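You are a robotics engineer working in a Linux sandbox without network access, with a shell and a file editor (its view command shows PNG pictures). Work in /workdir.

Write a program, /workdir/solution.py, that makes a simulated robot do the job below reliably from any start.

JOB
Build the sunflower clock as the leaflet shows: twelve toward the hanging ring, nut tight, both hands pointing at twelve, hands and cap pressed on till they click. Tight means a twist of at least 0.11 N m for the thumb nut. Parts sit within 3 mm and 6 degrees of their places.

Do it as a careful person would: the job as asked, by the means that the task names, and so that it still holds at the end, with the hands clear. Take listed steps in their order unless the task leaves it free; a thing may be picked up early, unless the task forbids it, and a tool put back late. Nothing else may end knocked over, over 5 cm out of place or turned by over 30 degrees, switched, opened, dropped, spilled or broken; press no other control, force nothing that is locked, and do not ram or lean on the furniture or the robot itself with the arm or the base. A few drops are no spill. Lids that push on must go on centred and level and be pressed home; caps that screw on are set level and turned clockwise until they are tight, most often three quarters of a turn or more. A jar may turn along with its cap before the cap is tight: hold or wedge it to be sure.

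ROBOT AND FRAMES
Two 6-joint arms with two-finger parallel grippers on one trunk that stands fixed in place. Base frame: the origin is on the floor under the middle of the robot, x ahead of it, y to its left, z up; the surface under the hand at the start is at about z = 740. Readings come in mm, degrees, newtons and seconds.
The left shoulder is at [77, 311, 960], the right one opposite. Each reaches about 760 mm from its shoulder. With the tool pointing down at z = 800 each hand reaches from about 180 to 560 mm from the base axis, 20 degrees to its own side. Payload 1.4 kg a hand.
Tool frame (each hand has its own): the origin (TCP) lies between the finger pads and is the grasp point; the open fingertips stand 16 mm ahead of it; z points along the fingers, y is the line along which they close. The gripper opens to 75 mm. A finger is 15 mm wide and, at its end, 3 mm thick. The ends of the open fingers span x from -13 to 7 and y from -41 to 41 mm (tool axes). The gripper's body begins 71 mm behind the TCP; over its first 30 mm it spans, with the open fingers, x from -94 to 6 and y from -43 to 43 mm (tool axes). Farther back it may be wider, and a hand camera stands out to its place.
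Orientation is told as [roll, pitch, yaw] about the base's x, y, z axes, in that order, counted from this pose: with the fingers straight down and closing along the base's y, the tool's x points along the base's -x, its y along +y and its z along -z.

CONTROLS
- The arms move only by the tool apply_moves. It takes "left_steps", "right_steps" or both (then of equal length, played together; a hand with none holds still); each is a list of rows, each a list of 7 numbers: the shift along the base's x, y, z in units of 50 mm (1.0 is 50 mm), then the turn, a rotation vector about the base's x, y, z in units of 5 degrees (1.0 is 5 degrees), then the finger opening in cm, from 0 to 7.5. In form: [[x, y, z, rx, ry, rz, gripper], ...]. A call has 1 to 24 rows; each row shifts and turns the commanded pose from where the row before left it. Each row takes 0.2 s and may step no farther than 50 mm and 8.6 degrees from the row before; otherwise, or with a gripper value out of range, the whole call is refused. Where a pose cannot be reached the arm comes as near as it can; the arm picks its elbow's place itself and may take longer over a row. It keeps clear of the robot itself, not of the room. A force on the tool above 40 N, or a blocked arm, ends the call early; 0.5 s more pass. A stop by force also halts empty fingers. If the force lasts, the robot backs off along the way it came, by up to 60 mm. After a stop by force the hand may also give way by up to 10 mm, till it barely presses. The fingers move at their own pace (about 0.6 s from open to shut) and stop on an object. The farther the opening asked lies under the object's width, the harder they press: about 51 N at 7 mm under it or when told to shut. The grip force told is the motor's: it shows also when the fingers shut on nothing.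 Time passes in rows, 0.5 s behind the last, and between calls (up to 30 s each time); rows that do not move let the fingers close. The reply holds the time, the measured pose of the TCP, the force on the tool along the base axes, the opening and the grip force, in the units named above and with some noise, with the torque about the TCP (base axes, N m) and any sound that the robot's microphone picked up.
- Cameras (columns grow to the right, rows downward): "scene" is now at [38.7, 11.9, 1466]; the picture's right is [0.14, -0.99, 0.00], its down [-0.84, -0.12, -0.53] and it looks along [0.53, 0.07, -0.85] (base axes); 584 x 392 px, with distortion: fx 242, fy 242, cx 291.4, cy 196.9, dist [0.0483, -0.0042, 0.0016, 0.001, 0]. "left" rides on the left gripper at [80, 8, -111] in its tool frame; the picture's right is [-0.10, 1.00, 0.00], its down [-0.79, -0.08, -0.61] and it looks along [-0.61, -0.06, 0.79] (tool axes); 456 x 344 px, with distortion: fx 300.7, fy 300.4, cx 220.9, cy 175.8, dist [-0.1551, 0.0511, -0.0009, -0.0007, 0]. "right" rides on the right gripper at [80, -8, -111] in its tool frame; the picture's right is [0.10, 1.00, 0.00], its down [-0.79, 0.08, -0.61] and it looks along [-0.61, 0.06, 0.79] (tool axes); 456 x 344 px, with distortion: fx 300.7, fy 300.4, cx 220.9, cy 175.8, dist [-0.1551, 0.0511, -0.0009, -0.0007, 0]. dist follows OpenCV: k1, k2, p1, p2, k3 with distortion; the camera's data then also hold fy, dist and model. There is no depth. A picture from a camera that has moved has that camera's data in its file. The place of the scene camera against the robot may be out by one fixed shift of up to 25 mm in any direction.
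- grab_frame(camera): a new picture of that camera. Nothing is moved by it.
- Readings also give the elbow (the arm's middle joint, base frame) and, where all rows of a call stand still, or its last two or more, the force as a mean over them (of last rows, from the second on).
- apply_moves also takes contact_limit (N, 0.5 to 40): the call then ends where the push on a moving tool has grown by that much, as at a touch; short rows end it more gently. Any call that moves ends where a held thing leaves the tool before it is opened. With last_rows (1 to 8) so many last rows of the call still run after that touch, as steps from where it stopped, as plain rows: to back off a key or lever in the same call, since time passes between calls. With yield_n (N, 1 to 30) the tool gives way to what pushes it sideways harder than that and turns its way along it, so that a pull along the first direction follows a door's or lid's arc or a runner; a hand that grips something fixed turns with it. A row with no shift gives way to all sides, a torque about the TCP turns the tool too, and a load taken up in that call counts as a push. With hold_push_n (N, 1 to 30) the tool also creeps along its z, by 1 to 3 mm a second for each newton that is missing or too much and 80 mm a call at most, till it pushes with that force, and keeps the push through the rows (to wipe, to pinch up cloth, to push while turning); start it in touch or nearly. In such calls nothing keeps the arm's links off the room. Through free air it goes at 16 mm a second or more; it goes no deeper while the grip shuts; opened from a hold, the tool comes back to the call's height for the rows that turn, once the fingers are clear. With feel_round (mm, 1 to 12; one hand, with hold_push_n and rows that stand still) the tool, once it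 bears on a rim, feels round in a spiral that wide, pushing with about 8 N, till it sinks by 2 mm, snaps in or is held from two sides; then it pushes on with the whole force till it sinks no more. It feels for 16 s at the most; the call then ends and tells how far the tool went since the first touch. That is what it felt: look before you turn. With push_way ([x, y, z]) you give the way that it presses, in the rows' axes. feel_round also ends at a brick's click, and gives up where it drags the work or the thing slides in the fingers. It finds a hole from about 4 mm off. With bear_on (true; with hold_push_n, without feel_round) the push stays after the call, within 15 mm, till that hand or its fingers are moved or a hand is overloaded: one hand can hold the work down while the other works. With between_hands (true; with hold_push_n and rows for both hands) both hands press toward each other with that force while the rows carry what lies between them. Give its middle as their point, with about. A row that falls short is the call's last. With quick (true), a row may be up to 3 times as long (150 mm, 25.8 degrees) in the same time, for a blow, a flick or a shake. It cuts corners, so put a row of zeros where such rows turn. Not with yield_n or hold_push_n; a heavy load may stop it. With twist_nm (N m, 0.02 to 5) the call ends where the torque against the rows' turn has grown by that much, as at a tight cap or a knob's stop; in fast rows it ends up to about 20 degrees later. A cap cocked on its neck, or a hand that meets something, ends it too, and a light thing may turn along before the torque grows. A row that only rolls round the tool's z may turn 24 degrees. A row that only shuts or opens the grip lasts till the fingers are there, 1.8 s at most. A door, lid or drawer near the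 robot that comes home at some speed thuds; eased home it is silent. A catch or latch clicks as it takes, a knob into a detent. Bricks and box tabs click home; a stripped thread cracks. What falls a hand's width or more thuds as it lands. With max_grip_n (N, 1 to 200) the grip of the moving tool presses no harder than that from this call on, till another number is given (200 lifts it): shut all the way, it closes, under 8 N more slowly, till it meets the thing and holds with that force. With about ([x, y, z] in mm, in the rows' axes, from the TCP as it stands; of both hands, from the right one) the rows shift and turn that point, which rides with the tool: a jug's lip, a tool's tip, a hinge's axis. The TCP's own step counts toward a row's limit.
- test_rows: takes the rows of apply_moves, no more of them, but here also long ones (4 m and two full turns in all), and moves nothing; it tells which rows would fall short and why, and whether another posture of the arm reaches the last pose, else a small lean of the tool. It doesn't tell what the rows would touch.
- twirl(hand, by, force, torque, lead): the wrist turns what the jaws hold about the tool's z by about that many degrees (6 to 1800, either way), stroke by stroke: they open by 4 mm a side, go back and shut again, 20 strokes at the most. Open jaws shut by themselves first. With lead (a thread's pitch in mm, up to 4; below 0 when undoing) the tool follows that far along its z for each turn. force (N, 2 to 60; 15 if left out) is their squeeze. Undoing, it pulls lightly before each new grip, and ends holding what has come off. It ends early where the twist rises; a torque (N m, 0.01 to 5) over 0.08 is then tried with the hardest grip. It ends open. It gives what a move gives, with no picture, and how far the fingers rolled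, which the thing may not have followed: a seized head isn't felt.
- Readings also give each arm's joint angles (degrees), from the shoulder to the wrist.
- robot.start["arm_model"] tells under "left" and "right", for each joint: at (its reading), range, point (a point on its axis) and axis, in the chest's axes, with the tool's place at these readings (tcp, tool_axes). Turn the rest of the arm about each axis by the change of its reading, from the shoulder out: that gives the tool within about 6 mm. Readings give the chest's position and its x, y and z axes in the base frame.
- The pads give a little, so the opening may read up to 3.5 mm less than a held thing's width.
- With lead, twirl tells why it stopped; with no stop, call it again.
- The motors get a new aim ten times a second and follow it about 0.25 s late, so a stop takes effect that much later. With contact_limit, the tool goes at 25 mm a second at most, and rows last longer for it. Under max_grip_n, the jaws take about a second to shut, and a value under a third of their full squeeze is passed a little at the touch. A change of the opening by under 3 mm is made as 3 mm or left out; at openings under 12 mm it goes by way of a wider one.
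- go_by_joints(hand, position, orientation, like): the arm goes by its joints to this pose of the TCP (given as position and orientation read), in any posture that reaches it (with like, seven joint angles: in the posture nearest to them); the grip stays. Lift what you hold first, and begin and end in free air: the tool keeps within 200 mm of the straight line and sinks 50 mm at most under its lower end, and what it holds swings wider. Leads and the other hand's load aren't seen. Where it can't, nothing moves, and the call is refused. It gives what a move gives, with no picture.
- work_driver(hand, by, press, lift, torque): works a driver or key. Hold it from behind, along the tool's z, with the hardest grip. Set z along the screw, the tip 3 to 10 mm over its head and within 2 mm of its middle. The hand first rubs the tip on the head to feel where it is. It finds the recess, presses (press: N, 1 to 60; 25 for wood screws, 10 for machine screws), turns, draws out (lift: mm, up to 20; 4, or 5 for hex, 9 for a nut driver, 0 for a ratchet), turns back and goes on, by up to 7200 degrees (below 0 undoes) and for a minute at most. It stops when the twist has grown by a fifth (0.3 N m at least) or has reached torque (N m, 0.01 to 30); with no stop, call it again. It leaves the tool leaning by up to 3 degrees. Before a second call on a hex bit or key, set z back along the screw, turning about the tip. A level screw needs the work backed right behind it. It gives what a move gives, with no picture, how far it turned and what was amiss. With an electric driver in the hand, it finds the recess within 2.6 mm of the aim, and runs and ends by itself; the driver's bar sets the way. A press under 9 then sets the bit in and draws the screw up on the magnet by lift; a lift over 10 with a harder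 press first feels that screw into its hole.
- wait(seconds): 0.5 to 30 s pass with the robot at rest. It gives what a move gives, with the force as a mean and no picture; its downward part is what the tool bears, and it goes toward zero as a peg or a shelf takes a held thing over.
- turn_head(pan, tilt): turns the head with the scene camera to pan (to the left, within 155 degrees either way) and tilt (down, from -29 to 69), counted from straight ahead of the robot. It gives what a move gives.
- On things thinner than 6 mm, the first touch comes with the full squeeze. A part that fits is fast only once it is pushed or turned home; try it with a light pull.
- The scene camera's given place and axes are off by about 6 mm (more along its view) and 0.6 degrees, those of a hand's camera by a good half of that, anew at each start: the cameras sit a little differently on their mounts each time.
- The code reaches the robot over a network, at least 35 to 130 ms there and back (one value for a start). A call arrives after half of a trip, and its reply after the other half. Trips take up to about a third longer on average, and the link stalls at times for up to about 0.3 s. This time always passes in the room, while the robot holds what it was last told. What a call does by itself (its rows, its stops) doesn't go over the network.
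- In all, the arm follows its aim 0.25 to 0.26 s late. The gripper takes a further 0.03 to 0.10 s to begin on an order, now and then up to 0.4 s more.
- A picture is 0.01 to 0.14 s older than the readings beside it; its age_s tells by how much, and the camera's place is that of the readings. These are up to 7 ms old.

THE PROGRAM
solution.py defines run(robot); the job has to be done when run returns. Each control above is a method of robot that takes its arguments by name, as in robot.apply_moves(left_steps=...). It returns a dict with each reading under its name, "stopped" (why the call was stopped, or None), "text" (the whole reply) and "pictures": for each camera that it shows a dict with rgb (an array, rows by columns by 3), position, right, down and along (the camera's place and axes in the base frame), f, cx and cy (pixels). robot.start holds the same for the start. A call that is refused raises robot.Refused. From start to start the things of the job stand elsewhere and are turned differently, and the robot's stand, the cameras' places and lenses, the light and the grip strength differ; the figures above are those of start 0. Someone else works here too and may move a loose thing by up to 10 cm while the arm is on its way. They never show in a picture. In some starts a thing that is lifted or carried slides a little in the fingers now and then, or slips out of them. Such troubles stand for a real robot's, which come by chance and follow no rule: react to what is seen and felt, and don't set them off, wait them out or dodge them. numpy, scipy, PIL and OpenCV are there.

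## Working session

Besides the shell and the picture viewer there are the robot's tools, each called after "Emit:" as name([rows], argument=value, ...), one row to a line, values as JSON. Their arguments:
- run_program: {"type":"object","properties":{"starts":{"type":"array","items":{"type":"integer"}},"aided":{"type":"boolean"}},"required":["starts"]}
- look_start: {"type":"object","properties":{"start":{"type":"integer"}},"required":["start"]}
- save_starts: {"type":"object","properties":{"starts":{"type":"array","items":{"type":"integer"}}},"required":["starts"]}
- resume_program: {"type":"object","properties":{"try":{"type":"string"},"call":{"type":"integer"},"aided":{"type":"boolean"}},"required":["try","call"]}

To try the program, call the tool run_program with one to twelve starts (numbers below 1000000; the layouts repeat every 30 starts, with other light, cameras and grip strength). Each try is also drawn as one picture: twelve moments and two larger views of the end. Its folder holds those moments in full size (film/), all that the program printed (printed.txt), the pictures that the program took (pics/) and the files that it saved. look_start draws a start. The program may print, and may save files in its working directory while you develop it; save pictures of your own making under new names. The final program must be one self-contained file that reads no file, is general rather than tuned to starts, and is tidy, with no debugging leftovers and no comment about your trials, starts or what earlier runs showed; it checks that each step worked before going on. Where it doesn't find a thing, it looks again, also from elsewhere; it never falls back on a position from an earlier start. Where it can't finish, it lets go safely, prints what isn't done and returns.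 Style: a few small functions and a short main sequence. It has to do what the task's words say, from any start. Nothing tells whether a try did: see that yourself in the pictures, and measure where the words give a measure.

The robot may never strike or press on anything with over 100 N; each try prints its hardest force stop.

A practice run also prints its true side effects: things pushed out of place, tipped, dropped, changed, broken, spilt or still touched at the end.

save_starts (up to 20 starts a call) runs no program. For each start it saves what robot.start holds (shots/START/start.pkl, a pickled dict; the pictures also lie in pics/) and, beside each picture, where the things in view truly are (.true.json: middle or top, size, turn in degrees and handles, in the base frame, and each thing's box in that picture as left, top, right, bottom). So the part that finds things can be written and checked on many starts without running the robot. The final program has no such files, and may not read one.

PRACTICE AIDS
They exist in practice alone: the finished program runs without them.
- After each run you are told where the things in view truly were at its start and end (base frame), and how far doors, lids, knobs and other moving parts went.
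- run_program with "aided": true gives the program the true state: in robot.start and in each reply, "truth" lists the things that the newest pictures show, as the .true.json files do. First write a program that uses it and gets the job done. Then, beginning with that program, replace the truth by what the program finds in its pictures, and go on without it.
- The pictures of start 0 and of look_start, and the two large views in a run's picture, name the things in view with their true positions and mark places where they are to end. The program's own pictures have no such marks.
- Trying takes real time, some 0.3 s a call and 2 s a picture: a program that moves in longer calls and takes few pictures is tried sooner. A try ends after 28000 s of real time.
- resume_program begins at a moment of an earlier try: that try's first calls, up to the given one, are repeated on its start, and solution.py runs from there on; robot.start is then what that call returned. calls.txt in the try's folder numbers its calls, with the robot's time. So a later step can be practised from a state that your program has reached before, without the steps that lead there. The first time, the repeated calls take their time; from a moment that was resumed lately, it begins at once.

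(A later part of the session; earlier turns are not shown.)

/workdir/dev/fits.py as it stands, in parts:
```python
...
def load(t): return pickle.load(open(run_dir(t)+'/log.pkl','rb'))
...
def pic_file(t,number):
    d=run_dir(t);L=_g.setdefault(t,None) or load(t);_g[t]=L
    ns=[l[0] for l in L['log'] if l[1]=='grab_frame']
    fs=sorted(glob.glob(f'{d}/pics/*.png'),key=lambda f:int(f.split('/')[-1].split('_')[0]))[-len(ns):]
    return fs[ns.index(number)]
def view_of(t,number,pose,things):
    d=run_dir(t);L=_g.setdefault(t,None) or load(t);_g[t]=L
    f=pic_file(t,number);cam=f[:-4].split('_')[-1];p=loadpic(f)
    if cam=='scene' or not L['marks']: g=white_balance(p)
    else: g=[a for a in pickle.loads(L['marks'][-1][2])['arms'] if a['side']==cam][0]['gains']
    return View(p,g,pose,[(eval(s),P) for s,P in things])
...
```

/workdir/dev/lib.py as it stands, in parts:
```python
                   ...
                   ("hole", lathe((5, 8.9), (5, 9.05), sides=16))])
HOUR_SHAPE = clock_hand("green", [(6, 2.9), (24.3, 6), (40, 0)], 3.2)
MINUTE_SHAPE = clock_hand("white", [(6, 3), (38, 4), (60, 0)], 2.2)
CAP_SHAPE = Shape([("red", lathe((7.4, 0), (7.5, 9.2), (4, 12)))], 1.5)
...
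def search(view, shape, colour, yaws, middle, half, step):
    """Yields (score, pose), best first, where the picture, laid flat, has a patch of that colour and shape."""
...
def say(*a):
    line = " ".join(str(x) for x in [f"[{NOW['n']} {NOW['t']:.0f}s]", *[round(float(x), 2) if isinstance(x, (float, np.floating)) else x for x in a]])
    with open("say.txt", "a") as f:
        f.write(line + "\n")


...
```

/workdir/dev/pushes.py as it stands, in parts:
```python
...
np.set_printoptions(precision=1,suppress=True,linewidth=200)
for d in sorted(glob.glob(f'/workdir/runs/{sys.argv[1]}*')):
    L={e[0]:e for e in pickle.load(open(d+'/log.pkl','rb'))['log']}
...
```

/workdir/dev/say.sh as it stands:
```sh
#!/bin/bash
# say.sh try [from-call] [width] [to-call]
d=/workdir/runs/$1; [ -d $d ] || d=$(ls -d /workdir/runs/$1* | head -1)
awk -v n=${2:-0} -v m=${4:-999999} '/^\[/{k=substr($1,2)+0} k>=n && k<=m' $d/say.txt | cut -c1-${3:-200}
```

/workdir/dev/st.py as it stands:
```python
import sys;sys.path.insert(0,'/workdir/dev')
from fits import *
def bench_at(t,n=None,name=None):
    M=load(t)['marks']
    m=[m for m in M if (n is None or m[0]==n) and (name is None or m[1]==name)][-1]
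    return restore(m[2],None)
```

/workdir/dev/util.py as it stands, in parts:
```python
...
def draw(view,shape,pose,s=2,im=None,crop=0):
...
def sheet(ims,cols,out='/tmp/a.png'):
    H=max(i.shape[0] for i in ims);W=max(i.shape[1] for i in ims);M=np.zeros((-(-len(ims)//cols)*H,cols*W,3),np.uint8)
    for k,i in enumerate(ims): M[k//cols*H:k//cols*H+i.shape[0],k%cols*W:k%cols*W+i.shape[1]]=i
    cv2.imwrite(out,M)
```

```bash
cd /workdir/runs; for d in 040_*; do echo "== $d"; grep -A12 "DROPPED" $d/say.txt | grep "DROPPED" | cut -c1-130; grep "located .*hand" $d/say.txt | tail -2 | cut -c1-150; done
```

```text
== 040_start120
[237 283s] DROPPED petal 0 true [501.0, 13.0, 782.0] -5.0 tilt 11
[847 956s] DROPPED thumb nut 20 true [417.0, 91.0, 793.0] -172.0 tilt 180
[1155 1331s] DROPPED minute hand 70 true [480.0, -21.0, 788.0] -82.0 tilt 21
[1085 1262s]   located hour hand[ 422.4 -227.7  747.2    0.6] tilt 0.06 true [438.0, -228.0, 753.0] -90.0 tilt 0
[1137 1310s]   located minute hand[ 534.1 -251.8  746.8    1. ] tilt 0.14 true [558.0, -254.0, 753.0] -90.0 tilt 0
== 040_start122
[519 572s] DROPPED petal 70 true [471.0, 124.0, 778.0] 68.0 tilt 0
[1034 1226s] DROPPED hour hand 20 true [456.0, -5.0, 793.0] 94.0 tilt 180
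[1018 1208s]   located hour hand[ 431.9 -226.8  746.2   -0.9] tilt 0.29 true [447.0, -226.0, 753.0] -91.0 tilt 0
== 040_start123
[448 504s] DROPPED petal 70 true [441.0, 180.0, 773.0] 104.0 tilt 27
[692 800s] DROPPED face 70 true [536.0, -82.0, 775.0] -73.0 tilt 16
[857 1000s] DROPPED thumb nut 0 true [418.0, -5.0, 793.0] 33.0 tilt 0
[1127 1410s] DROPPED hour hand 70 true [462.0, -43.0, 784.0] 95.0 tilt 150
[1663 2044s]   located hour hand[ 336.3 -119.8  741.    40.6] tilt 0.08 true [341.0, -106.0, 745.0] 134.0 tilt 180
[1748 2129s]   located hour hand[ 334.1 -117.   741.5   45.9] tilt 0.07 true [339.0, -102.0, 745.0] 139.0 tilt 180
== 040_start126
[281 356s] DROPPED petal 45 true [509.0, 131.0, 778.0] 24.0 tilt 1
[948 1210s] DROPPED hour hand 45 true [463.0, 9.0, 793.0] -89.0 tilt 0
[910 1158s]   located hour hand[ 444.4 -329.8  747.7    0.4] tilt 0.1 true [460.0, -330.0, 753.0] -90.0 tilt 0
[932 1190s]   located hour hand[ 443.8 -320.6  747.   -58.5] tilt 0.03 true [453.0, -333.0, 753.0] -149.0 tilt 0
== 040_start127
[248 322s] DROPPED petal 20 true [531.0, 19.0, 780.0] -40.0 tilt 11
[1018 1322s] DROPPED hour hand 45 true [458.0, 1.0, 793.0] -89.0 tilt 0
[1118 1451s] DROPPED minute hand 0 true [477.0, 77.0, 791.0] 64.0 tilt 172
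[1728 2102s]   located minute hand[241.4 -76.1 743.9 -93.6] tilt 0.5 true [240.0, -94.0, 742.0] -4.0 tilt 173
[2044 2355s]   located minute hand[239.2 -79.  744.3 -95.6] tilt 0.4 true [235.0, -97.0, 742.0] -6.0 tilt 173
== 040_start129
[520 654s] DROPPED petal 0 true [407.0, 125.0, 778.0] 115.0 tilt 0
[1026 1317s] DROPPED hour hand 45 true [459.0, 3.0, 793.0] -90.0 tilt 0
[1476 2025s] DROPPED minute hand 70 true [475.0, -24.0, 787.0] -86.0 tilt 0
[1750 2478s] DROPPED cap 0 true [413.0, 35.0, 796.0] 114.0 tilt 90
[1663 2366s]   located minute hand[451.1 -27.8 782.2   4.5] tilt 2.1 true [475.0, -24.0, 787.0] -86.0 tilt 0
[1687 2405s]   located minute hand[ 300.1 -127.7  742.7  -60.7] tilt 0.51 true [312.0, -146.0, 744.0] -151.0 tilt 0
== 040_start130
[290 351s] DROPPED petal 70 true [466.0, 178.0, 754.0] -1.0 tilt 180
[1038 1279s] DROPPED minute hand 20 true [469.0, 23.0, 791.0] 125.0 tilt 173
[1689 1799s]   located minute hand[456.6  10.7 790.   34.7] tilt 4.45 true [473.0, 26.0, 791.0] 125.0 tilt 173
[1794 1987s]   located minute hand[732.8 219.6 749.6 -91.1] tilt 9.66 true [473.0, 26.0, 791.0] 125.0 tilt 173
== 040_start131
[441 483s] DROPPED petal 20 true [357.0, 103.0, 779.0] 164.0 tilt 10
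[933 1136s] DROPPED hour hand 20 true [452.0, 11.0, 793.0] 113.0 tilt 180
[1338 1545s]   located hour hand[443.5   3.4 790.7  25.3] tilt 1.99 true [457.0, 13.0, 793.0] 119.0 tilt 180
[1412 1619s]   located hour hand[447.3   6.6 792.5  30.4] tilt 2.36 true [458.0, 14.0, 793.0] 120.0 tilt 180
== 040_start134
[285 330s] DROPPED petal 70 true [479.0, -43.0, 779.0] -67.0 tilt 11
[951 1101s] DROPPED thumb nut 45 true [438.0, 94.0, 793.0] 88.0 tilt 0
[1318 1598s] DROPPED minute hand 20 true [463.0, 19.0, 791.0] 125.0 tilt 173
[1742 2012s]   located minute hand[448.8   5.  790.5  37.8] tilt 0.18 true [465.0, 23.0, 791.0] 128.0 tilt 173
[1853 2107s]   located minute hand[451.4  10.1 790.8  45.6] tilt 0.22 true [465.0, 29.0, 791.0] 136.0 tilt 173
== 040_start135
[376 444s] DROPPED petal 70 true [492.0, 192.0, 754.0] 66.0 tilt 0
[1062 1370s] DROPPED minute hand 20 true [480.0, 23.0, 791.0] 103.0 tilt 173
[1367 1925s]   located minute hand[458.   14.1 789.7  13.2] tilt 0.99 true [480.0, 23.0, 791.0] 103.0 tilt 173
[1435 2049s]   located minute hand[461.7  14.6 786.4  13.1] tilt 0.72 true [480.0, 23.0, 791.0] 103.0 tilt 173
== 040_start138
[370 439s] DROPPED petal 45 true [482.0, 160.0, 770.0] 72.0 tilt 19
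[1007 1250s] DROPPED hour hand 0 true [485.0, 81.0, 793.0] 27.0 tilt 180
[1372 1667s]   located hour hand[438.5 249.3 749.1   0.9] tilt 0.57 true [455.0, 247.0, 753.0] 87.0 tilt 180
[1450 1741s]   located hour hand[438.7 249.5 749.4  -4.8] tilt 0.74 true [455.0, 247.0, 753.0] 86.0 tilt 180
== 040_start139
[407 479s] DROPPED petal 45 true [399.0, 170.0, 768.0] 75.0 tilt 27
[672 818s] DROPPED face 45 true [472.0, -18.0, 797.0] -86.0 tilt 9
[1150 1436s] DROPPED hour hand 0 true [456.0, 63.0, 793.0] 35.0 tilt 180
[1319 1682s]   located hour hand[461.1 239.5 748.9  -7.4] tilt 0.01 true [477.0, 236.0, 753.0] 80.0 tilt 180
[1394 1751s]   located hour hand[462.9 240.  748.8  -5.6] tilt 0.65 true [479.0, 238.0, 753.0] 84.0 tilt 180
```

```bash
cd /workdir/dev; cat > ends.py <<'EOF'
from st import *
import os
ims=[]
for d in sorted(glob.glob(f'/workdir/runs/{sys.argv[1]}*')):
    t=os.path.basename(d)
    F=[f for f in load(t)['fits'] if f['shape'] in ('HOUR_SHAPE','MINUTE_SHAPE') and not pic_file(t,f['n']).endswith('scene.png')]
    n=F[-1]['n']; f=max([f for f in F if f['n']==n],key=lambda f:f['share'])
    v=view_of(t,*f['views'][0]);im=draw(v,eval(f['shape']),f['pose'],2.5,crop=150)[::-1,::-1].copy()
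    cv2.putText(im,f"{t[4:]} {n} {f['share']:.2f}",(4,16),0,.55,(255,0,255),2);ims.append(im)
sheet(ims,4)
EOF
python3 ends.py 040; cat util.py | head -50
```

```text
import sys,json,pickle,cv2,numpy as np
sys.path.insert(0,'/workdir/dev')
np.set_printoptions(precision=2,suppress=True,linewidth=170)
def loadpic(path):
    d=json.load(open(path[:-4]+'.json')); d={k:(np.array(v) if isinstance(v,list) else v) for k,v in d.items()}
    d['rgb']=cv2.imread(path)[:,:,::-1].copy(); return d

def draw(view,shape,pose,s=2,im=None,crop=0):
    import lib
    if im is None: im=cv2.resize((view.rgb[:,:,::-1]*255).astype(np.uint8),None,fx=s,fy=s,interpolation=cv2.INTER_CUBIC)
    m,c,px,n=lib.outline(view,shape,pose)
    if len(m):
        off,sure=lib.find_edges(view,c,px,n,2)
        for u,o,w in zip(px,off,sure):
            cv2.circle(im,tuple(np.int32(((u+.5)*s-.5)*16)),12,(255,0,0) if w>.2 and abs(o)<1 else (255,0,255),-1,cv2.LINE_AA,4)
    if crop:
        u=np.int32(view.project(pose[:3,3])*s);im=cv2.copyMakeBorder(im,crop,crop,crop,crop,0);u=np.clip(u,0,np.array(im.shape[1::-1])-2*crop);im=im[u[1]:u[1]+2*crop,u[0]:u[0]+2*crop]
    return im
def sheet(ims,cols,out='/tmp/a.png'):
    H=max(i.shape[0] for i in ims);W=max(i.shape[1] for i in ims);M=np.zeros((-(-len(ims)//cols)*H,cols*W,3),np.uint8)
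    for k,i in enumerate(ims): M[k//cols*H:k//cols*H+i.shape[0],k%cols*W:k%cols*W+i.shape[1]]=i
    cv2.imwrite(out,M)
```

View /tmp/a.png

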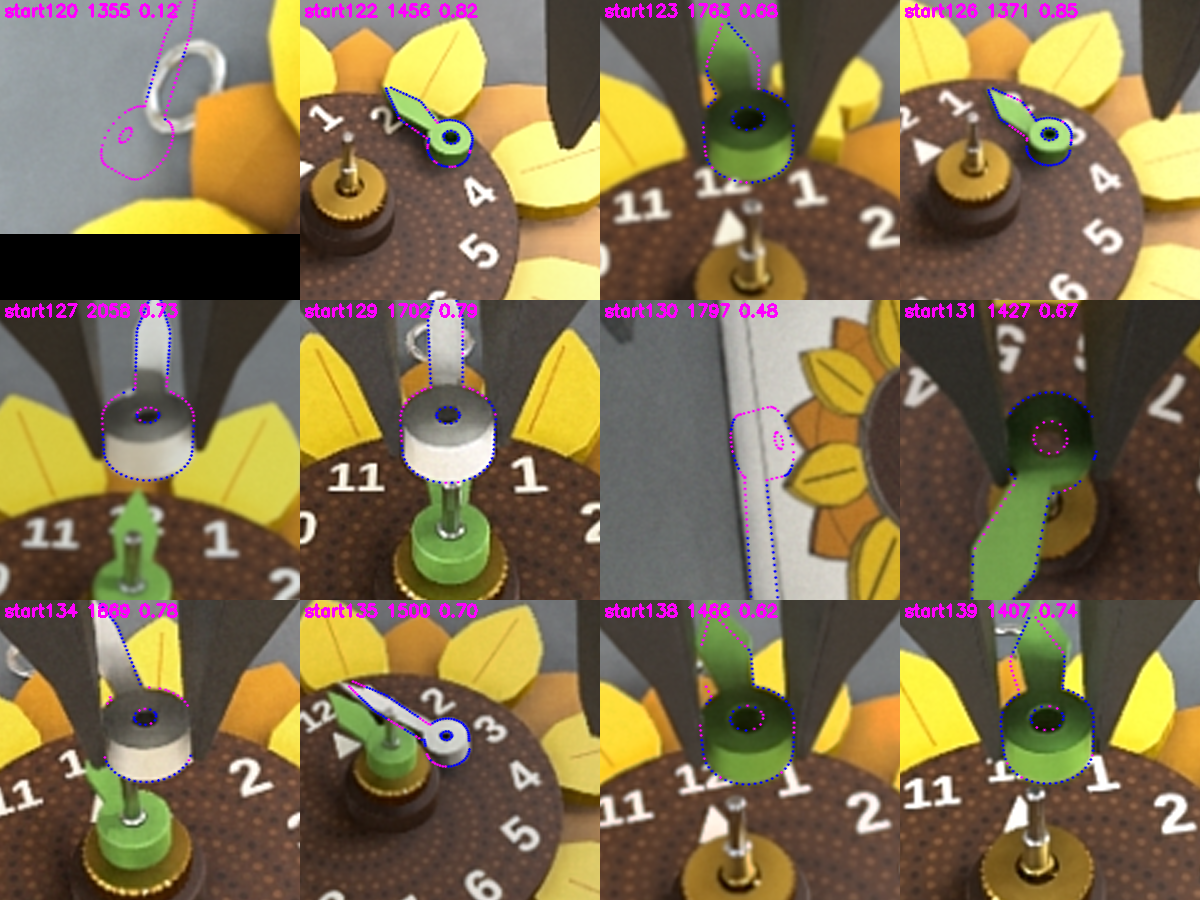

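```bash
cd /workdir/dev; for s in 138 139; do n=$(grep "nut is not down\|seated False thumb" ../runs/040_start$s/say.txt | head -1 | sed 's/^\[\([0-9]*\).*/\1/'); echo == $s $n; ./say.sh 040_start$s $((n-26)) 330 $((n+32)) | grep -v "errors\|edge\|free_hand" | sed 's/lag \[[^]]*\]//; s/ F \[[^]]*\]//; s/grip [0-9.]*//' | cut -c1-170; done
```

```text
== 138 932
[907 1108s]    stroke 100 tw -0.14 Tz -0.06  w 46.4  tip [-8.8  2.5 30.3] head 2.41 [([440.0, 44.0, 807.0], -106.0, 0)]
[912 1113s]    stroke 68 tw 0.17 Tz 0.08  w 26.9  tip [-1.6 -1.4 28.7] head 2.46 [([441.0, 43.0, 807.0], 66.0, 0)]
[913 1114s]    stroke 36 tw 0.17 Tz 0.06  w 26.9  tip [-2.6 -0.5 28.6] head 2.46 [([441.0, 43.0, 807.0], 66.0, 0)]
[914 1116s]    stroke 4 tw 0.17 Tz 0.06  w 26.9  tip [-2.6  0.8 28. ] head 2.46 [([441.0, 43.0, 807.0], 66.0, 0)]
[915 1118s]    stroke -28 tw 0.21 Tz 0.12  w 26.9  tip [-2.2  1.4 28.2] head 2.46 [([441.0, 43.0, 807.0], 66.0, 0)]
[916 1119s]    stroke -60 tw 0.2 Tz 0.1  w 26.9  tip [-0.7  1.4 29.1] head 2.46 [([441.0, 43.0, 807.0], 66.0, 0)]
[917 1121s]    stroke -92 tw 0.19 Tz 0.08  w 26.9  tip [-0.1  1.3 29.1] head 2.46 [([441.0, 43.0, 807.0], 66.0, 0)]
[920 1129s]    stroke 100 tw -0.16 Tz -0.08  w 45.6  tip [-6.7 -0.1 31.5] head 2.46 [([441.0, 43.0, 807.0], 66.0, 0)]
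[925 1135s]    stroke 68 tw 0.15 Tz 0.11  w 26.5  tip [-1.5 -1.7 29.8] head 2.51 [([441.0, 44.0, 806.0], -124.0, 0)]
[926 1136s]    stroke 36 tw 0.2 Tz 0.14  w 26.5  tip [-2.2 -0.8 29.7] head 2.51 [([441.0, 44.0, 806.0], -124.0, 0)]
[927 1138s]    stroke 4 tw 0.32 Tz 0.21  w 26.5  tip [-2.4 -0.2 29.3] head 2.51 [([441.0, 44.0, 806.0], -124.0, 0)]
[928 1139s]    stroke -12 tw 0.39 Tz 0.31  w 26.5  tip [-2.4  0.2 29.1] head 2.51 [([441.0, 44.0, 806.0], -124.0, 0)]
[929 1140s]    stroke -28 tw 0.54 Tz 0.43  w 26.5  tip [-2.2  0.7 29.1] head 2.51 [([441.0, 44.0, 806.0], -124.0, 0)]
[932 1143s]   clock [441.5  43.1 774.8   1.9] d [ 0.2 -0.3  0.5 -0.7 -0.3 -0.6] tilt 0.33 share 0.83 true [453.0, 44.0, 794.0] -88.0 tilt 0
[932 1143s]   dial None clock [441.5  43.1 774.8   1.9]
[932 1143s]   located clock back[441.4  43.3 774.6   2. ] tilt 0.25 true [453.0, 44.0, 794.0] -88.0 tilt 0
[932 1143s]   seated False thumb nut [ 1.4 -3.8  0.3  0.2  0.1  0. ] share 0.2 TRUE [ 0.   0.4 -0.5] yaw -161 tilt 0
[936 1149s] tighten_nut  L
[939 1153s]   dial None clock [441.6  42.7 772.5   2.1]
[939 1153s]   located clock back[441.6  43.  772.6   2.2] tilt 0.49 true [453.0, 44.0, 794.0] -88.0 tilt 0
[942 1162s]    stroke 100 tw -0.16 Tz -0.1  w 46.4  tip [-2.8 -2.5 33.3] head 2.16 [([441.0, 44.0, 805.0], 111.0, 0)]
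[947 1167s]    stroke 68 tw 0.61 Tz 0.57  w 26.5  tip [-1.8 -1.7 30.6] head 2.52 [([441.0, 44.0, 805.0], 111.0, 0)]
[948 1168s]    >> apply_moves left hand out of reach, approached as far as the arm can: row 1 (row 1: the arm can't take that pose from this posture; short by 0.0 mm and 
[950 1170s]   clock [441.5  42.6 774.3 -12.4] d [ -0.1  -0.8   0.4  -0.1  -0.2 -14.9] tilt 0.33 share 0.98 true [453.0, 41.0, 794.0] -103.0 tilt 0
[950 1170s]   dial None clock [441.5  42.6 774.3 -12.4]
[950 1170s]   located clock back[441.4  42.5 774.2 -12.4] tilt 0.28 true [453.0, 41.0, 794.0] -103.0 tilt 0
[950 1170s]   seated True thumb nut [ 0.6  0.6 -1.1 -1.   0.6 -0.2] share 0.85 TRUE [-0.4  0.2 -0.5] yaw -170 tilt 0
[950 1170s] press_on  hour hand [ 0.   0.  38.7  0. ]
[950 1170s] fetch  hour hand[ 444.7 -223.5  748.7   -3. ] [441.3  42.3 812.9 -12.4]
[955 1180s]   located hour hand[ 440.6 -227.3  745.7    0.7] tilt 0.09 true [457.0, -226.0, 753.0] -90.0 tilt 0
[955 1180s]   -> move R tool[ 439.8 -227.4  762.5    0.7] lean 10 to[ 310.  -128.5  740.    30. ]
[955 1180s] lift  hour hand[ 440.6 -227.3  745.7    0.7] R [ 439.8 -227.4  762.5 -179.3]
[957 1183s]   MISSED in sight the hour hand is not where it was
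[961 1188s] press_on  hour hand [ 0.   0.  38.7  0. ]
[961 1188s] fetch  hour hand[ 440.6 -227.3  745.7    0.7] [441.3  42.3 812.9 -12.4]
[964 1192s]   located hour hand[ 501.2 -195.4  747.    13.5] tilt 0.14 true [518.0, -191.0, 753.0] -77.0 tilt 0
== 139 1015
[992 1203s]    stroke 84 tw 0.12 Tz 0.04  w 27.0  tip [ 0.9 -0.1 32.5] head 2.29 [([432.0, 45.0, 811.0], -84.0, 0)]
[993 1205s]    stroke 52 tw 0.15 Tz 0.08  w 27.0  tip [ 0.1 -1.4 31.5] head 2.29 [([432.0, 45.0, 811.0], -84.0, 0)]
[994 1207s]    stroke 20 tw 0.16 Tz 0.08  w 27.0  tip [ 0.2 -1.6 31.4] head 2.29 [([432.0, 45.0, 811.0], -84.0, 0)]
[995 1208s]    stroke -12 tw 0.15 Tz 0.05  w 27.0  tip [-0.7 -1.4 31.4] head 2.29 [([432.0, 45.0, 811.0], -84.0, 0)]
[996 1210s]    stroke -44 tw 0.2 Tz 0.1  w 27.0  tip [-0.2 -1.4 31.9] head 2.29 [([432.0, 45.0, 811.0], -84.0, 0)]
[997 1212s]    stroke -76 tw 0.17 Tz 0.05  w 27.0  tip [-0.4 -1.4 31.8] head 2.29 [([432.0, 45.0, 811.0], -84.0, 0)]
[1000 1220s]    stroke 100 tw -0.11 Tz -0.08  w 46.0  tip [-3.7 -2.1 34.4] head 2.29 [([432.0, 45.0, 811.0], -84.0, 0)]
[1006 1226s]    stroke 68 tw 0.15 Tz 0.06  w 27.0  tip [-0.4 -1.1 28.1] head 2.27 [([432.0, 45.0, 811.0], 101.0, 0)]
[1007 1228s]    stroke 36 tw 0.15 Tz 0.08  w 26.6  tip [-1.  -0.6 28.2] head 2.27 [([432.0, 45.0, 811.0], 101.0, 0)]
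[1008 1229s]    stroke 4 tw 0.24 Tz 0.15  w 27.0  tip [-0.9 -0.3 28.8] head 2.27 [([432.0, 45.0, 811.0], 101.0, 0)]
[1009 1231s]    stroke -12 tw 0.24 Tz 0.14  w 27.0  tip [-1.   0.4 28. ] head 2.27 [([432.0, 45.0, 811.0], 101.0, 0)]
[1010 1232s]    stroke -28 tw 0.28 Tz 0.17  w 27.0  tip [-0.7  0.5 28. ] head 2.27 [([432.0, 45.0, 811.0], 101.0, 0)]
[1011 1233s]    stroke -44 tw 0.3 Tz 0.2  w 27.0  tip [-0.2  1.  27.5] head 2.27 [([432.0, 45.0, 811.0], 101.0, 0)]
[1012 1234s]    stroke -60 tw 0.31 Tz 0.22  w 27.0  tip [ 0.5  0.7 28.6] head 2.27 [([432.0, 45.0, 811.0], 101.0, 0)]
[1015 1237s]   clock [434.3  44.8 774.3   0.9] d [ 1.5  0.5  0.5 -0.3 -0.1 -1.4] tilt 0.25 share 0.79 true [445.0, 46.0, 794.0] -89.0 tilt 0
[1015 1237s]   dial None clock [434.3  44.8 774.3   0.9]
[1015 1237s]   located clock back[434.3  44.9 774.2   0.9] tilt 0.2 true [445.0, 46.0, 794.0] -89.0 tilt 0
[1015 1237s]   seated False thumb nut [-0.6 -2.8  0.6  0.4 -0.1  0.2] share 0.45 TRUE [-1.   0.2  4.5] yaw 33 tilt 0
[1019 1243s] tighten_nut  L
[1022 1246s]   dial None clock [434.6  44.9 773.3   0.9]
[1022 1246s]   located clock back[434.6  44.7 773.3   0.9] tilt 0.13 true [445.0, 46.0, 794.0] -89.0 tilt 0
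[1025 1255s]    stroke 100 tw -0.08 Tz -0.08  w 46.0  tip [-4.4 -3.2 34.8] head 0.93 [([432.0, 46.0, 810.0], -56.0, 0)]
[1031 1262s]    stroke 68 tw 0.15 Tz 0.13  w 27.0  tip [-0.8 -1.1 29.4] head 1.35 [([432.0, 46.0, 810.0], -56.0, 0)]
[1032 1263s]    stroke 36 tw 0.16 Tz 0.07  w 27.0  tip [-1.3 -1.5 29.3] head 1.35 [([432.0, 46.0, 810.0], -56.0, 0)]
[1033 1264s]    stroke 20 tw 0.15 Tz 0.07  w 27.0  tip [-1.7 -0.9 29.2] head 1.35 [([432.0, 46.0, 810.0], -56.0, 0)]
[1034 1266s]    stroke -12 tw 0.18 Tz 0.07  w 27.0  tip [-1.7 -0.6 28.9] head 1.35 [([432.0, 46.0, 810.0], -56.0, 0)]
[1035 1267s]    stroke -28 tw 0.16 Tz 0.1  w 27.0  tip [-1.4 -0.4 28.8] head 1.35 [([432.0, 46.0, 810.0], -56.0, 0)]
[1036 1268s]    stroke -44 tw 0.16 Tz 0.06  w 27.0  tip [-1.2 -0.6 29. ] head 1.35 [([432.0, 46.0, 810.0], -56.0, 0)]
[1037 1270s]    stroke -60 tw 0.16 Tz 0.06  w 27.0  tip [-0.9 -0.4 28.9] head 1.35 [([432.0, 46.0, 810.0], -56.0, 0)]
[1038 1271s]    stroke -76 tw 0.16 Tz 0.08  w 27.0  tip [-1.  -0.5 28.6] head 1.35 [([432.0, 46.0, 810.0], -56.0, 0)]
[1041 1278s]    stroke 100 tw -0.14 Tz -0.07  w 46.0  tip [-4.6 -2.2 33.8] head 1.35 [([432.0, 46.0, 810.0], -56.0, 0)]
```

```bash
cd /workdir/dev; cat > twists.py <<'EOF'
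import sys,re,glob,numpy as np
first=[];rest=[];byz={}
for d in sorted(sum([glob.glob(f'/workdir/runs/{p}*') for p in sys.argv[1:]],[])):
    idle=[];out=[];k=0
    for l in open(d+'/say.txt'):
        if '] tighten_nut' in l: out.append('|')
        if '   stroke' not in l: continue
        m=re.search(r'stroke (-?\d+) tw (\S+) Tz (\S+)',l); e,t=int(m[1]),float(m[2])
        z=re.search(r'\[\(\[\S+ \S+ (\S+)\]',l); z=float(z[1]) if z else 0
        tip=float(re.search(r'tip \[.* (\S+) *\] head',l)[1])
        if e==100: idle.append(-t);k=0;out.append([])
        else:
            net=t-np.median(idle);out[-1].append(round(net*100))
            if z>=807 or z==0: (first if k==0 else rest).append(net); byz.setdefault(round(tip),[]).append(net)
            k+=1
    print(d[-12:],[o if o=='|' else max(o) for o in out[:-1] if len(o)],out[-1] if out else '')
print('first',np.percentile(first,(50,90,99,100)).round(2),'rest',np.percentile(rest,(50,90,99,100)).round(2))
for z in sorted(byz): print(z,len(byz[z]),np.percentile(byz[z],(5,50,90,100)).round(2))
EOF
python3 twists.py 039 040 | sed 's/np.float64//g'
```

```text
039_start102 ['|', 4, 2, 5, 5, 6, 6, 5, 6, 7, 6, 6] [-4, 13, 32]
039_start103 ['|', 10, 9, 8, 8, 6, 6, 6, 6, 7, 6, 8] [2, 14, 28]
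039_start106 ['|', 5, 3, 3, 4, 3, 4, 4, 6, 4, 5, 3] [1, 6, 14, 33]
039_start107 ['|', 7, 5, 6, 5, 6, 6, 4, 5, 6, 5, 4] [1, 13, 18, 41]
039_start111 ['|', 7, 7, 5, 6, 8, 6, 7, 6, 6, 5, 6] [1, 11, 29]
039_start115 ['|', 6, 4, 4, 3, 5, 5, 5, 6, 6, 5, 6] [-1, 12, 28, 32]
039_start118 ['|', 7, 8, 4, 5, 4, 6, 6, 5, 5, 5, 4] [-1, 12, 27]
039_start119 ['|', 9, 10, 7, 8, 5, 4, 6, 6, 5, 6, 7] [-1, 9, 31]
/039_start91 ['|', 4, 5, 2, 4, 5, 4, 4, 3, 5, 4, 3] [-4, 6, 16, 40]
/039_start94 ['|', 9, 6, 6, 6, 8, 7, 5, 5, 8, 6, 7] [2, 10, 25, 55]
/039_start95 ['|', 10, 10, 7, 6, 5, 5, 5, 4, 6, 6, 6] [-3, 10, 23, 37]
/039_start98 ['|', 2, 2, 3, 4, 5, 5, 5, 12, 4, 2, 3] [-1, 2, 14, 30]
040_start120 ['|', 7, 8, 12, 12, 14, 12, 10] [10, 10, 5, 8, 12, 18, 16, 16]
040_start122 ['|', 8, 5, 4, 4, 4, 4, 4, 6, 6, 5, 4] [0, 10, 11, 22, 28]
040_start123 ['|', 2, 5, 7, 4, 6, 6, 4, 6, 5, 5, 7] [-1, 4, 14, 25, 38]
040_start126 ['|', 5, 5, 6, 3, 5, 4, 4, 7, 4, 3, 5] [1, 14, 19, 29]
040_start127 ['|', 4, 6, 6, 8, 5, 6, 5, 5, 5, 4, 5] [1, 6, 20, 31]
040_start129 ['|', 2, 4, 6, 5, 6, 7, 7, 8, 4, 6, 8] [4, 5, 4, 16, 22, 31]
040_start130 ['|', 5, 5, 3, 5, 6, 6, 5, 5, 4, 6, 5] [0, 16, 20, 28]
040_start131 ['|', 6, 4, 6, 2, 5, 4, 6, 6, 4, 6, 4] [2, 15, 21, 29]
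040_start134 ['|', 5, 4, 7, 5, 5, 6, 5, 5, 5, 4, 4] [0, 9, 14, 23, 37]
040_start135 ['|', 4, 4, 5, 4, 5, 5, 6, 6, 5, 6, 4] [-1, 4, 19, 19, 34]
040_start138 ['|', 2, 6, 3, 3, 5, 4, 4, 3, 5, 4, 6, 39, '|'] [46]
040_start139 ['|', 7, 4, 1, 18, 6, 18, '|', 5, 4, 3, 4, 3, 14] [19, 26]
first [0.01 0.04 0.06 0.06] rest [0.03 0.06 0.1  0.18]
27 3 [0.02 0.04 0.07 0.07]
28 53 [-0.01  0.03  0.1   0.18]
29 232 [-0.02  0.03  0.06  0.18]
30 442 [-0.01  0.03  0.06  0.1 ]
31 375 [-0.01  0.03  0.06  0.08]
32 279 [-0.01  0.03  0.06  0.09]
33 44 [0.   0.03 0.06 0.08]
```

```bash
cd /workdir; ls; wc -l src/*; cat src/f_steps*
```

```text
dev
pics
runs
shots
solution.py
src
start0
  136 src/a_geometry.py
  117 src/b_shapes.py
  275 src/c_vision.py
  202 src/d_arm.py
  435 src/e_bench.py
  406 src/f_steps.py
 1571 total


# ---------------------------------------------------------------- handling

HOVER, TRIES, TIGHT = 60, 8, 0.14
PECKS = [(0, 0), (0, 0), (1, 0), (-1, 0), (0, 1), (0, -1), (1.5, 1.5), (-1.5, -1.5), (1.5, -1.5), (-1.5, 1.5)]


def close_in(bench, thing, goal, aside=False):
    """Hovers over a thing and looks at it closely, till the plan for it holds good."""
    step = plan(bench, thing, goal, aside)
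    for tries in range(4):
        pose, part, arm, tool = thing.pose, thing.part, step.arm, step.tool
        bench.use(arm)
        arm.opening = 75
        arm.travel(frame((*(pose - tool)[:2, 3], 15)) @ tool @ frame((0, 0, -HOVER)))
        bench.locate(arm, thing)
        if tries and thing.part is part and apart(pose, thing.pose) < 8:
            thing.pose = pose
            return step
        step = plan(bench, thing, goal, aside)
        if step.arm is arm and abs(gap(tool, step.tool)).max() < 40:
            return step
    raise Missed(f"no grip on the {thing.part.name} was found")


def pick(bench, thing, arm, tool):
    """Grips a thing, with the fingertips down on what it lies on."""
    part, hold = thing.part, inv(thing.pose) @ tool
    arm.opening = part.width + 2 * ROOM
    arm.slide(raised(tool, 22))
    bench.sight(arm, thing)
    place = carry(thing.pose @ hold, TIP)
    arm.settle(TIP, place + (0, 0, 0 if part is BACK else 6))
    if part is not BACK:
        arm.touch_down()
    if (carry(arm.pose, TIP) - place)[2] > 6:
        raise Missed(f"the fingers did not get down beside the {part.name}")
    arm.set_opening(0)
    if not 11 < arm.width < part.width + 3:
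        raise Missed(f"the {part.name} was not caught")
    arm.held, arm.hold = thing, inv(arm.pose) @ thing.pose


def let_go(arm, rise=30):
    if arm.held:
        arm.held.pose, arm.held = arm.pose @ arm.hold, None
    arm.set_opening(min(arm.width + 2 * ROOM, 75))
    arm.slide(raised(arm.pose, rise))


def lift(bench, thing, arm, tool):
    pick(bench, thing, arm, tool)
    tips = carry(arm.pose, box((-2, 6), [0], [16]))
    guess = arm.pose @ arm.hold
    guess[2, 3] = tips[:, 2].min() - thing.part.hold[2]
    arm.hold = inv(arm.pose) @ guess
    bench.sight_hold(arm, (3, 3, 0.5, 0.5, 1, 10))
    arm.slide(raised(arm.pose, 15))


def set_down(arm, pose):
    tool = pose @ inv(arm.hold)
    arm.travel(raised(tool, 12))
    arm.slide(raised(tool, -6), 8, learn=False)
    let_go(arm)


def drag(thing, arm, start, end):
    """Shoves a thing along with the shut fingers, whose tips bear lightly on the ground."""
    arm.opening = 0
    arm.slide(raised(start, 25))
    arm.slide(raised(start, -6), 8, learn=False)
    arm.follow(arm.line(raised(start, -12), raised(end, -15), 10), learn=False)
    arm.slide(raised(arm.pose, 30))
    thing.pose = frame(0.7 * (end - start)[:3, 3] * (1, 1, 0)) @ level(thing.pose, carry(end, TIP)[2])


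def fetch(bench, thing, goal, aside=False):
    """Takes a thing into a hand that can bring it to its goal, or else only moves it out of the way."""
    for _ in range(7):
        step = close_in(bench, thing, goal, aside)
        if step.kind == "drag":
            drag(thing, *step[:3])
            continue
        lift(bench, thing, step.arm, step.tool)
        if step.kind == "set":
            return step.arm, inv(goal) @ step.target
        set_down(step.arm, step.target)
        thing.pose = level(thing.pose, thing.pose[2, 3])
        if aside:
            return None
    raise Missed(f"the {thing.part.name} can't be brought to its place")


def shift_clock(bench, goal):
    """Slides the clock back over the board by its boss."""
    step = close_in(bench, bench.clock, goal)
    if step.kind != "set":
        raise Missed("the clock back is out of reach")
    pick(bench, bench.clock, step.arm, step.tool)
    aim = end = goal @ inv(step.arm.hold)
    for _ in range(3):
        step.arm.slide(aim, 15, learn=False)
        if apart(step.arm.pose, end) < 6:
            break
        aim = frame((end - step.arm.pose)[:3, 3] * (1, 1, 0)) @ aim
    step.arm.push(0)
    let_go(step.arm, HOVER)
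    bench.sight_clock(step.arm)


def lower(bench, arm, seat, point, entry, tolerance):
    """Lowers the held part by eye, in small steps, and tells whether it got in at a height over its seat."""
    waits = 6
    for _ in range(30):
        bench.sight_clock(arm)
        goal, pose = bench.clock.pose @ seat, arm.pose @ arm.hold
        shift, turn = carry(goal, point) - carry(pose, point), wrap(heading(goal) - heading(pose))
        clear, turn = -shift[2] - entry, turn * (abs(turn) > 0.8 and len(arm.held.part.turns) > 1)
        if norm(shift[:2]) > 20:
            raise Missed("the clock has moved")
        if clear < -2.5 or arm.bears:
            return clear < -2.5
        drop = np.clip(clear * 0.6, 2, 10)
        if clear < 2.5 and waits and (norm(shift[:2]) > tolerance or turn):
            waits, drop = waits - 1, 0
        arm.edge(carry(arm.hold, point), np.r_[shift[:2], -drop], turn)
    return False


def over(bench, arm, seat, height):
    """The tool's pose with the held part at a height over its seat."""
    entry = arm.held.part.entries[-1][0]
    return arm.above(raised(bench.clock.pose @ seat, entry) @ inv(arm.hold), height - entry, arm.hold[:3, 3])


def approach(bench, arm, seat):
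    """Brings the held part over its seat, and looks at both."""
    arm.travel(over(bench, arm, seat, arm.held.part.entries[0][0] + 22))
    bench.sight_hold(arm)
    bench.locate(arm, bench.clock)
    arm.slide(over(bench, arm, seat, arm.held.part.entries[0][0] + 12))


def insert(bench, arm, seat, entries, point=ORIGIN):
    """Threads a point of the held part through the first entry, pecking round if need be, and leads it on down."""
    for peck in PECKS:
        if lower(bench, arm, seat @ frame((*peck, 0)), point, *entries[0]):
            for entry in entries[1:]:
                lower(bench, arm, seat, point, *entry)
            return
        arm.slide(over(bench, arm, seat, entries[0][0] + 5))
    raise Missed(f"the {arm.held.part.name} did not go in")


def is_seated(bench, arm, thing, seat):
    """Whether a hand's camera sees a part at its seat on the clock."""
    view, goal = arm.look(bench.things(but=thing)), bench.clock.pose @ seat
    pose, share = fit_round(view, thing.part.shape, goal, (5, 5, 2, 3, 3, 5))
    miss = gap(goal, toward_twelve(view, pose)[0] if thing.part is FACE else pose)
    least = 0.2 if thing.part is NUT else 0.4  # brass may glare
    return share > least and norm(miss[:3] + (0.4 * (thing.part is PETAL), 0, 0)) < 2.6 and norm(miss[3:]) < 5


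def mount(bench, arm, seat):
    """Lets go of the held part on its seat. One that only lies there gets a second look."""
    thing = arm.held
    let_go(arm, 45)
    if thing.part is PETAL or thing.part is FACE:
        bench.sight_clock(arm)
        if not is_seated(bench, arm, thing, seat):
            raise Missed(f"the {thing.part.name} does not sit right")
    bench.loose.remove(thing)
    thing.pose = seat
    bench.mounted.append(thing)


def strays(bench):
    """Looks at the clock with one hand after the other, and tells which parts are not at their seats."""
    doubtful = [thing for thing in bench.mounted if thing.part is not NUT]
    for arm in bench.arms:
        if doubtful:
            bench.face_clock(arm, 150, 940, 0, -12)
            bench.sight_clock(arm)
            doubtful = [thing for thing in doubtful if not is_seated(bench, arm, thing, thing.pose)]
    return doubtful


def stroke(bench, arm, start, end, height):
    """Turns the hand round the clock's axis at a height over the nut's seat; at 0 it faces away from the shoulder."""
    middle = carry(bench.clock.pose @ NUT_SEAT, (0, 0, height))
    turns = np.linspace(start, end, int(abs(end - start) / 8.1) + 2)[1:] + bearing(middle - shoulder(arm.side))
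    arm.follow([arm.joints_at(frame(middle, turn) @ grip(NUT, 0, -10)) for turn in turns], learn=False)


def free_hand(bench, arm):
    """Puts back what a hand holds, and forgets the place of what it has lost."""
    thing = arm.held
    if thing in bench.loose and arm.width > 5:
        arm.slide(raised(arm.pose, max(CRUISE - arm.pose[2, 3], 5)), 10)
        set_down(arm, thing.pose)
    elif thing in bench.loose:
        bench.loose.remove(thing)
    let_go(arm, np.clip(CRUISE - arm.pose[2, 3], 5, 45))


def attempt(bench, step, *details):
    """Tries a step till it works; after each miss it clears up, and prefers another grip."""
    bench.failed_ways = []
    for tries in range(TRIES):
        try:
            if tries:
                for arm in bench.arms:
                    free_hand(bench, arm)
                if bench.clock.pose is not None and any(map(bench.missing, LOOSE)):
                    bench.gather()
            return step(bench, *details)
        except Missed as trouble:
            print(f"Missed: {trouble}.")
            bench.failed_ways.append(bench.way)
    raise Missed(f"gave up after {TRIES} tries")


# ---------------------------------------------------------------- the steps

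def free_slot(bench, petal, clock):
    """The next free slot for the hand nearest to a petal: each hand works round its own side toward the robot."""
    side = SIDES[bench.nearest_arm(petal).side]

    def merit(slot):
        room = min(apart(bench.clock.pose @ slot, pose) for _, pose in bench.things(but=petal))
        return min(room, 40), -(side * (heading(clock @ slot) + 45) % 360)

    return max((slot for slot in SLOTS if all(thing.pose is not slot for thing in bench.mounted)), key=merit)


def centre_clock(bench):
    """Brings the clock back to where both hands reach it."""
    goal = frame(bench.work_spot, 45 * round(heading(bench.clock.pose) / 45))
    way = np.linspace(bench.clock.pose[:2, 3], goal[:2, 3], 6)
    if apart(bench.clock.pose, goal) < 18:
        return
    for thing in bench.loose:
        distances = norm(carry(thing.pose, thing.part.shape.points)[:, None, :2] - way, axis=2).min(0)
        room = 150 if thing.pose[0, 3] > 280 else 250  # near the stand, the hand has to lean toward the clock
        if distances[-1] < room or distances.min() < 100:
            place = goal @ free_slot(bench, thing, goal) if thing.part is PETAL else raised(goal, 10)
            fetch(bench, thing, place, aside=True)
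    for _ in range(3):
        if apart(bench.clock.pose, goal) > 10:
            shift_clock(bench, goal)


def set_petal(bench):
    def rank(thing):
        distance = apart(thing.pose, bench.clock.pose)
        side = bench.nearest_arm(thing).side
        return distance > 150, side == "left", apart(thing.pose, frame(shoulder(side)))

    centre_clock(bench)
    petal = min(bench.find(PETAL), key=rank)
    slot = free_slot(bench, petal, bench.clock.pose)
    arm, _ = fetch(bench, petal, bench.clock.pose @ slot)
    approach(bench, arm, slot)
    insert(bench, arm, slot, PETAL.entries, np.array([-37.0, 0, 0]))
    mount(bench, arm, slot)


def set_petals(bench):
    """Sets petals till all eight are seen in their slots."""
    for _ in range(3):
        while not bench.is_on(PETAL):
            attempt(bench, set_petal)
        for petal in attempt(bench, strays):
            bench.mounted.remove(petal)
            bench.loose.append(Thing(PETAL, bench.clock.pose @ petal.pose))
        if bench.is_on(PETAL):
            return
    raise Missed("the petals do not stay in their slots")


def slip_over(bench, arm, seat):
    """Lowers the held face over the pin, which it hides, and tells whether it went down."""
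    arm.slide(over(bench, arm, seat, 70))
    for height in (62, 52, 42, 32, 25):
        arm.settle(arm.hold[:3, 3], carry(bench.clock.pose @ seat, (0, 0, height)), 1.5)
        if arm.bears:
            return False
    return True


def set_face(bench):
    """The face hides the clock till it is well down, so the hand looks at the pin before it fetches the face."""
    face = bench.find(FACE)[0]
    arm = bench.nearest_arm(face)
    bench.face_clock(arm, 0, STAR + 80, 0, -10)
    bench.locate(arm, bench.clock)
    arm, _ = fetch(bench, face, bench.clock.pose @ FACE_SEAT)
    arm.travel(over(bench, arm, FACE_SEAT, 78))
    bench.sight_hold(arm)
    if not any(slip_over(bench, arm, FACE_SEAT @ frame(3 * np.r_[peck, 0])) for peck in PECKS[1:]):
        raise Missed("the face did not go over the pin")
    insert(bench, arm, FACE_SEAT, FACE.entries[1:])
    arm.slide(raised(arm.pose, (over(bench, arm, FACE_SEAT, -3) - arm.pose)[2, 3]), 6, learn=False)
    mount(bench, arm, FACE_SEAT)


def set_nut(bench):
    arm, turn = fetch(bench, bench.find(NUT)[0], bench.clock.pose @ NUT_SEAT)
    seat = NUT_SEAT @ turn
    approach(bench, arm, seat)
    insert(bench, arm, seat, NUT.entries)
    mount(bench, arm, NUT_SEAT)


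def grip_nut(bench, arm):
    """Shuts the fingers on the nut, with their tips clear of the face's collar under it."""
    seat = bench.clock.pose @ NUT_SEAT
    for _ in range(6):
        arm.settle(TIP, carry(seat, (0, 0, 2.5)), 2)
        if carry(inv(seat) @ arm.pose, TIP)[2] > 1:
            arm.set_opening(22)
            if 24 < arm.width < 31:
                return
            arm.set_opening(46)
        arm.slide(raised(arm.pose, 6))
    bench.mounted.pop()
    raise Missed("the nut is not on the pin")


def tighten_nut(bench, arm):
    """Turns the nut clockwise, stroke by stroke, till the twist stays well over that of the empty hand."""
    idle, twists, middle = [], [0], (bench.clock.pose @ NUT_SEAT)[:3, 3]
    start = frame(middle, bearing(middle - shoulder(arm.side)) - 90) @ grip(NUT, 0, -10)
    bench.use(arm)
    arm.opening = 46
    arm.travel(raised(start, 52))
    bench.locate(arm, bench.clock)
    arm.slide(raised(start, 10), 10)
    for _ in range(22):
        stroke(bench, arm, -90, 100, 6)
        idle.append(-arm.twist)
        arm.renew_aim()
        bench.sight_clock(arm)
        grip_nut(bench, arm)
        turn = 100
        while turn > -70:
            step = 32 if twists[-1] < TIGHT / 2 else 16
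            stroke(bench, arm, turn, turn - step, -3)
            turn -= step
            twists.append(arm.twist - np.median(idle))
            if min(twists[-3:]) > TIGHT or twists[-1] > 2 * TIGHT:
                return let_go(arm, 45)
        arm.set_opening(46)
    raise Missed("the nut did not get tight")


def screw_on_nut(bench):
    if not bench.is_on(NUT):
        set_nut(bench)
    arm = bench.nearest_arm(bench.clock)
    tighten_nut(bench, arm)
    bench.locate(arm, bench.clock)
    if not is_seated(bench, arm, bench.mounted[-1], NUT_SEAT):
        raise Missed("the nut is not down on the face")


def press_on(bench, part, seat):
    """Sets a hand or the cap on the pin, and presses it till it clicks."""
    arm, turn = fetch(bench, bench.find(part)[0], bench.clock.pose @ seat)
    seat = seat @ turn
    approach(bench, arm, seat)
    arm.clicked = False
    insert(bench, arm, seat, part.entries)
    with contextlib.suppress(Missed):
        for force in (4, 8, 12, 16, 20, 24):
            if not arm.clicked:
                arm.push(force)
        if not arm.clicked:
            arm.press(30)
        arm.push(0)
    if not arm.clicked:
        raise Missed(f"the {part.name} did not click")
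    mount(bench, arm, seat)


def run(robot):
    bench = Bench(robot)
    try:
        attempt(bench, Bench.calibrate)
        set_petals(bench)
        attempt(bench, Bench.find_clock)
        attempt(bench, set_face)
        attempt(bench, screw_on_nut)
        for part, seat in ((HOUR, HOUR_SEAT), (MINUTE, MINUTE_SEAT), (CAP, CAP_SEAT)):
            attempt(bench, press_on, part, seat)
        if wrong := attempt(bench, strays):
            raise Missed("not seen in place: " + ", ".join(thing.part.name for thing in wrong))
        print("The clock is built.")
    except Missed as trouble:
        print(f"Not done: {trouble}. On the clock: {[thing.part.name for thing in bench.mounted]}.")
    for arm in bench.arms:
        with contextlib.suppress(Missed):
            free_hand(bench, arm)
            arm.park()
```

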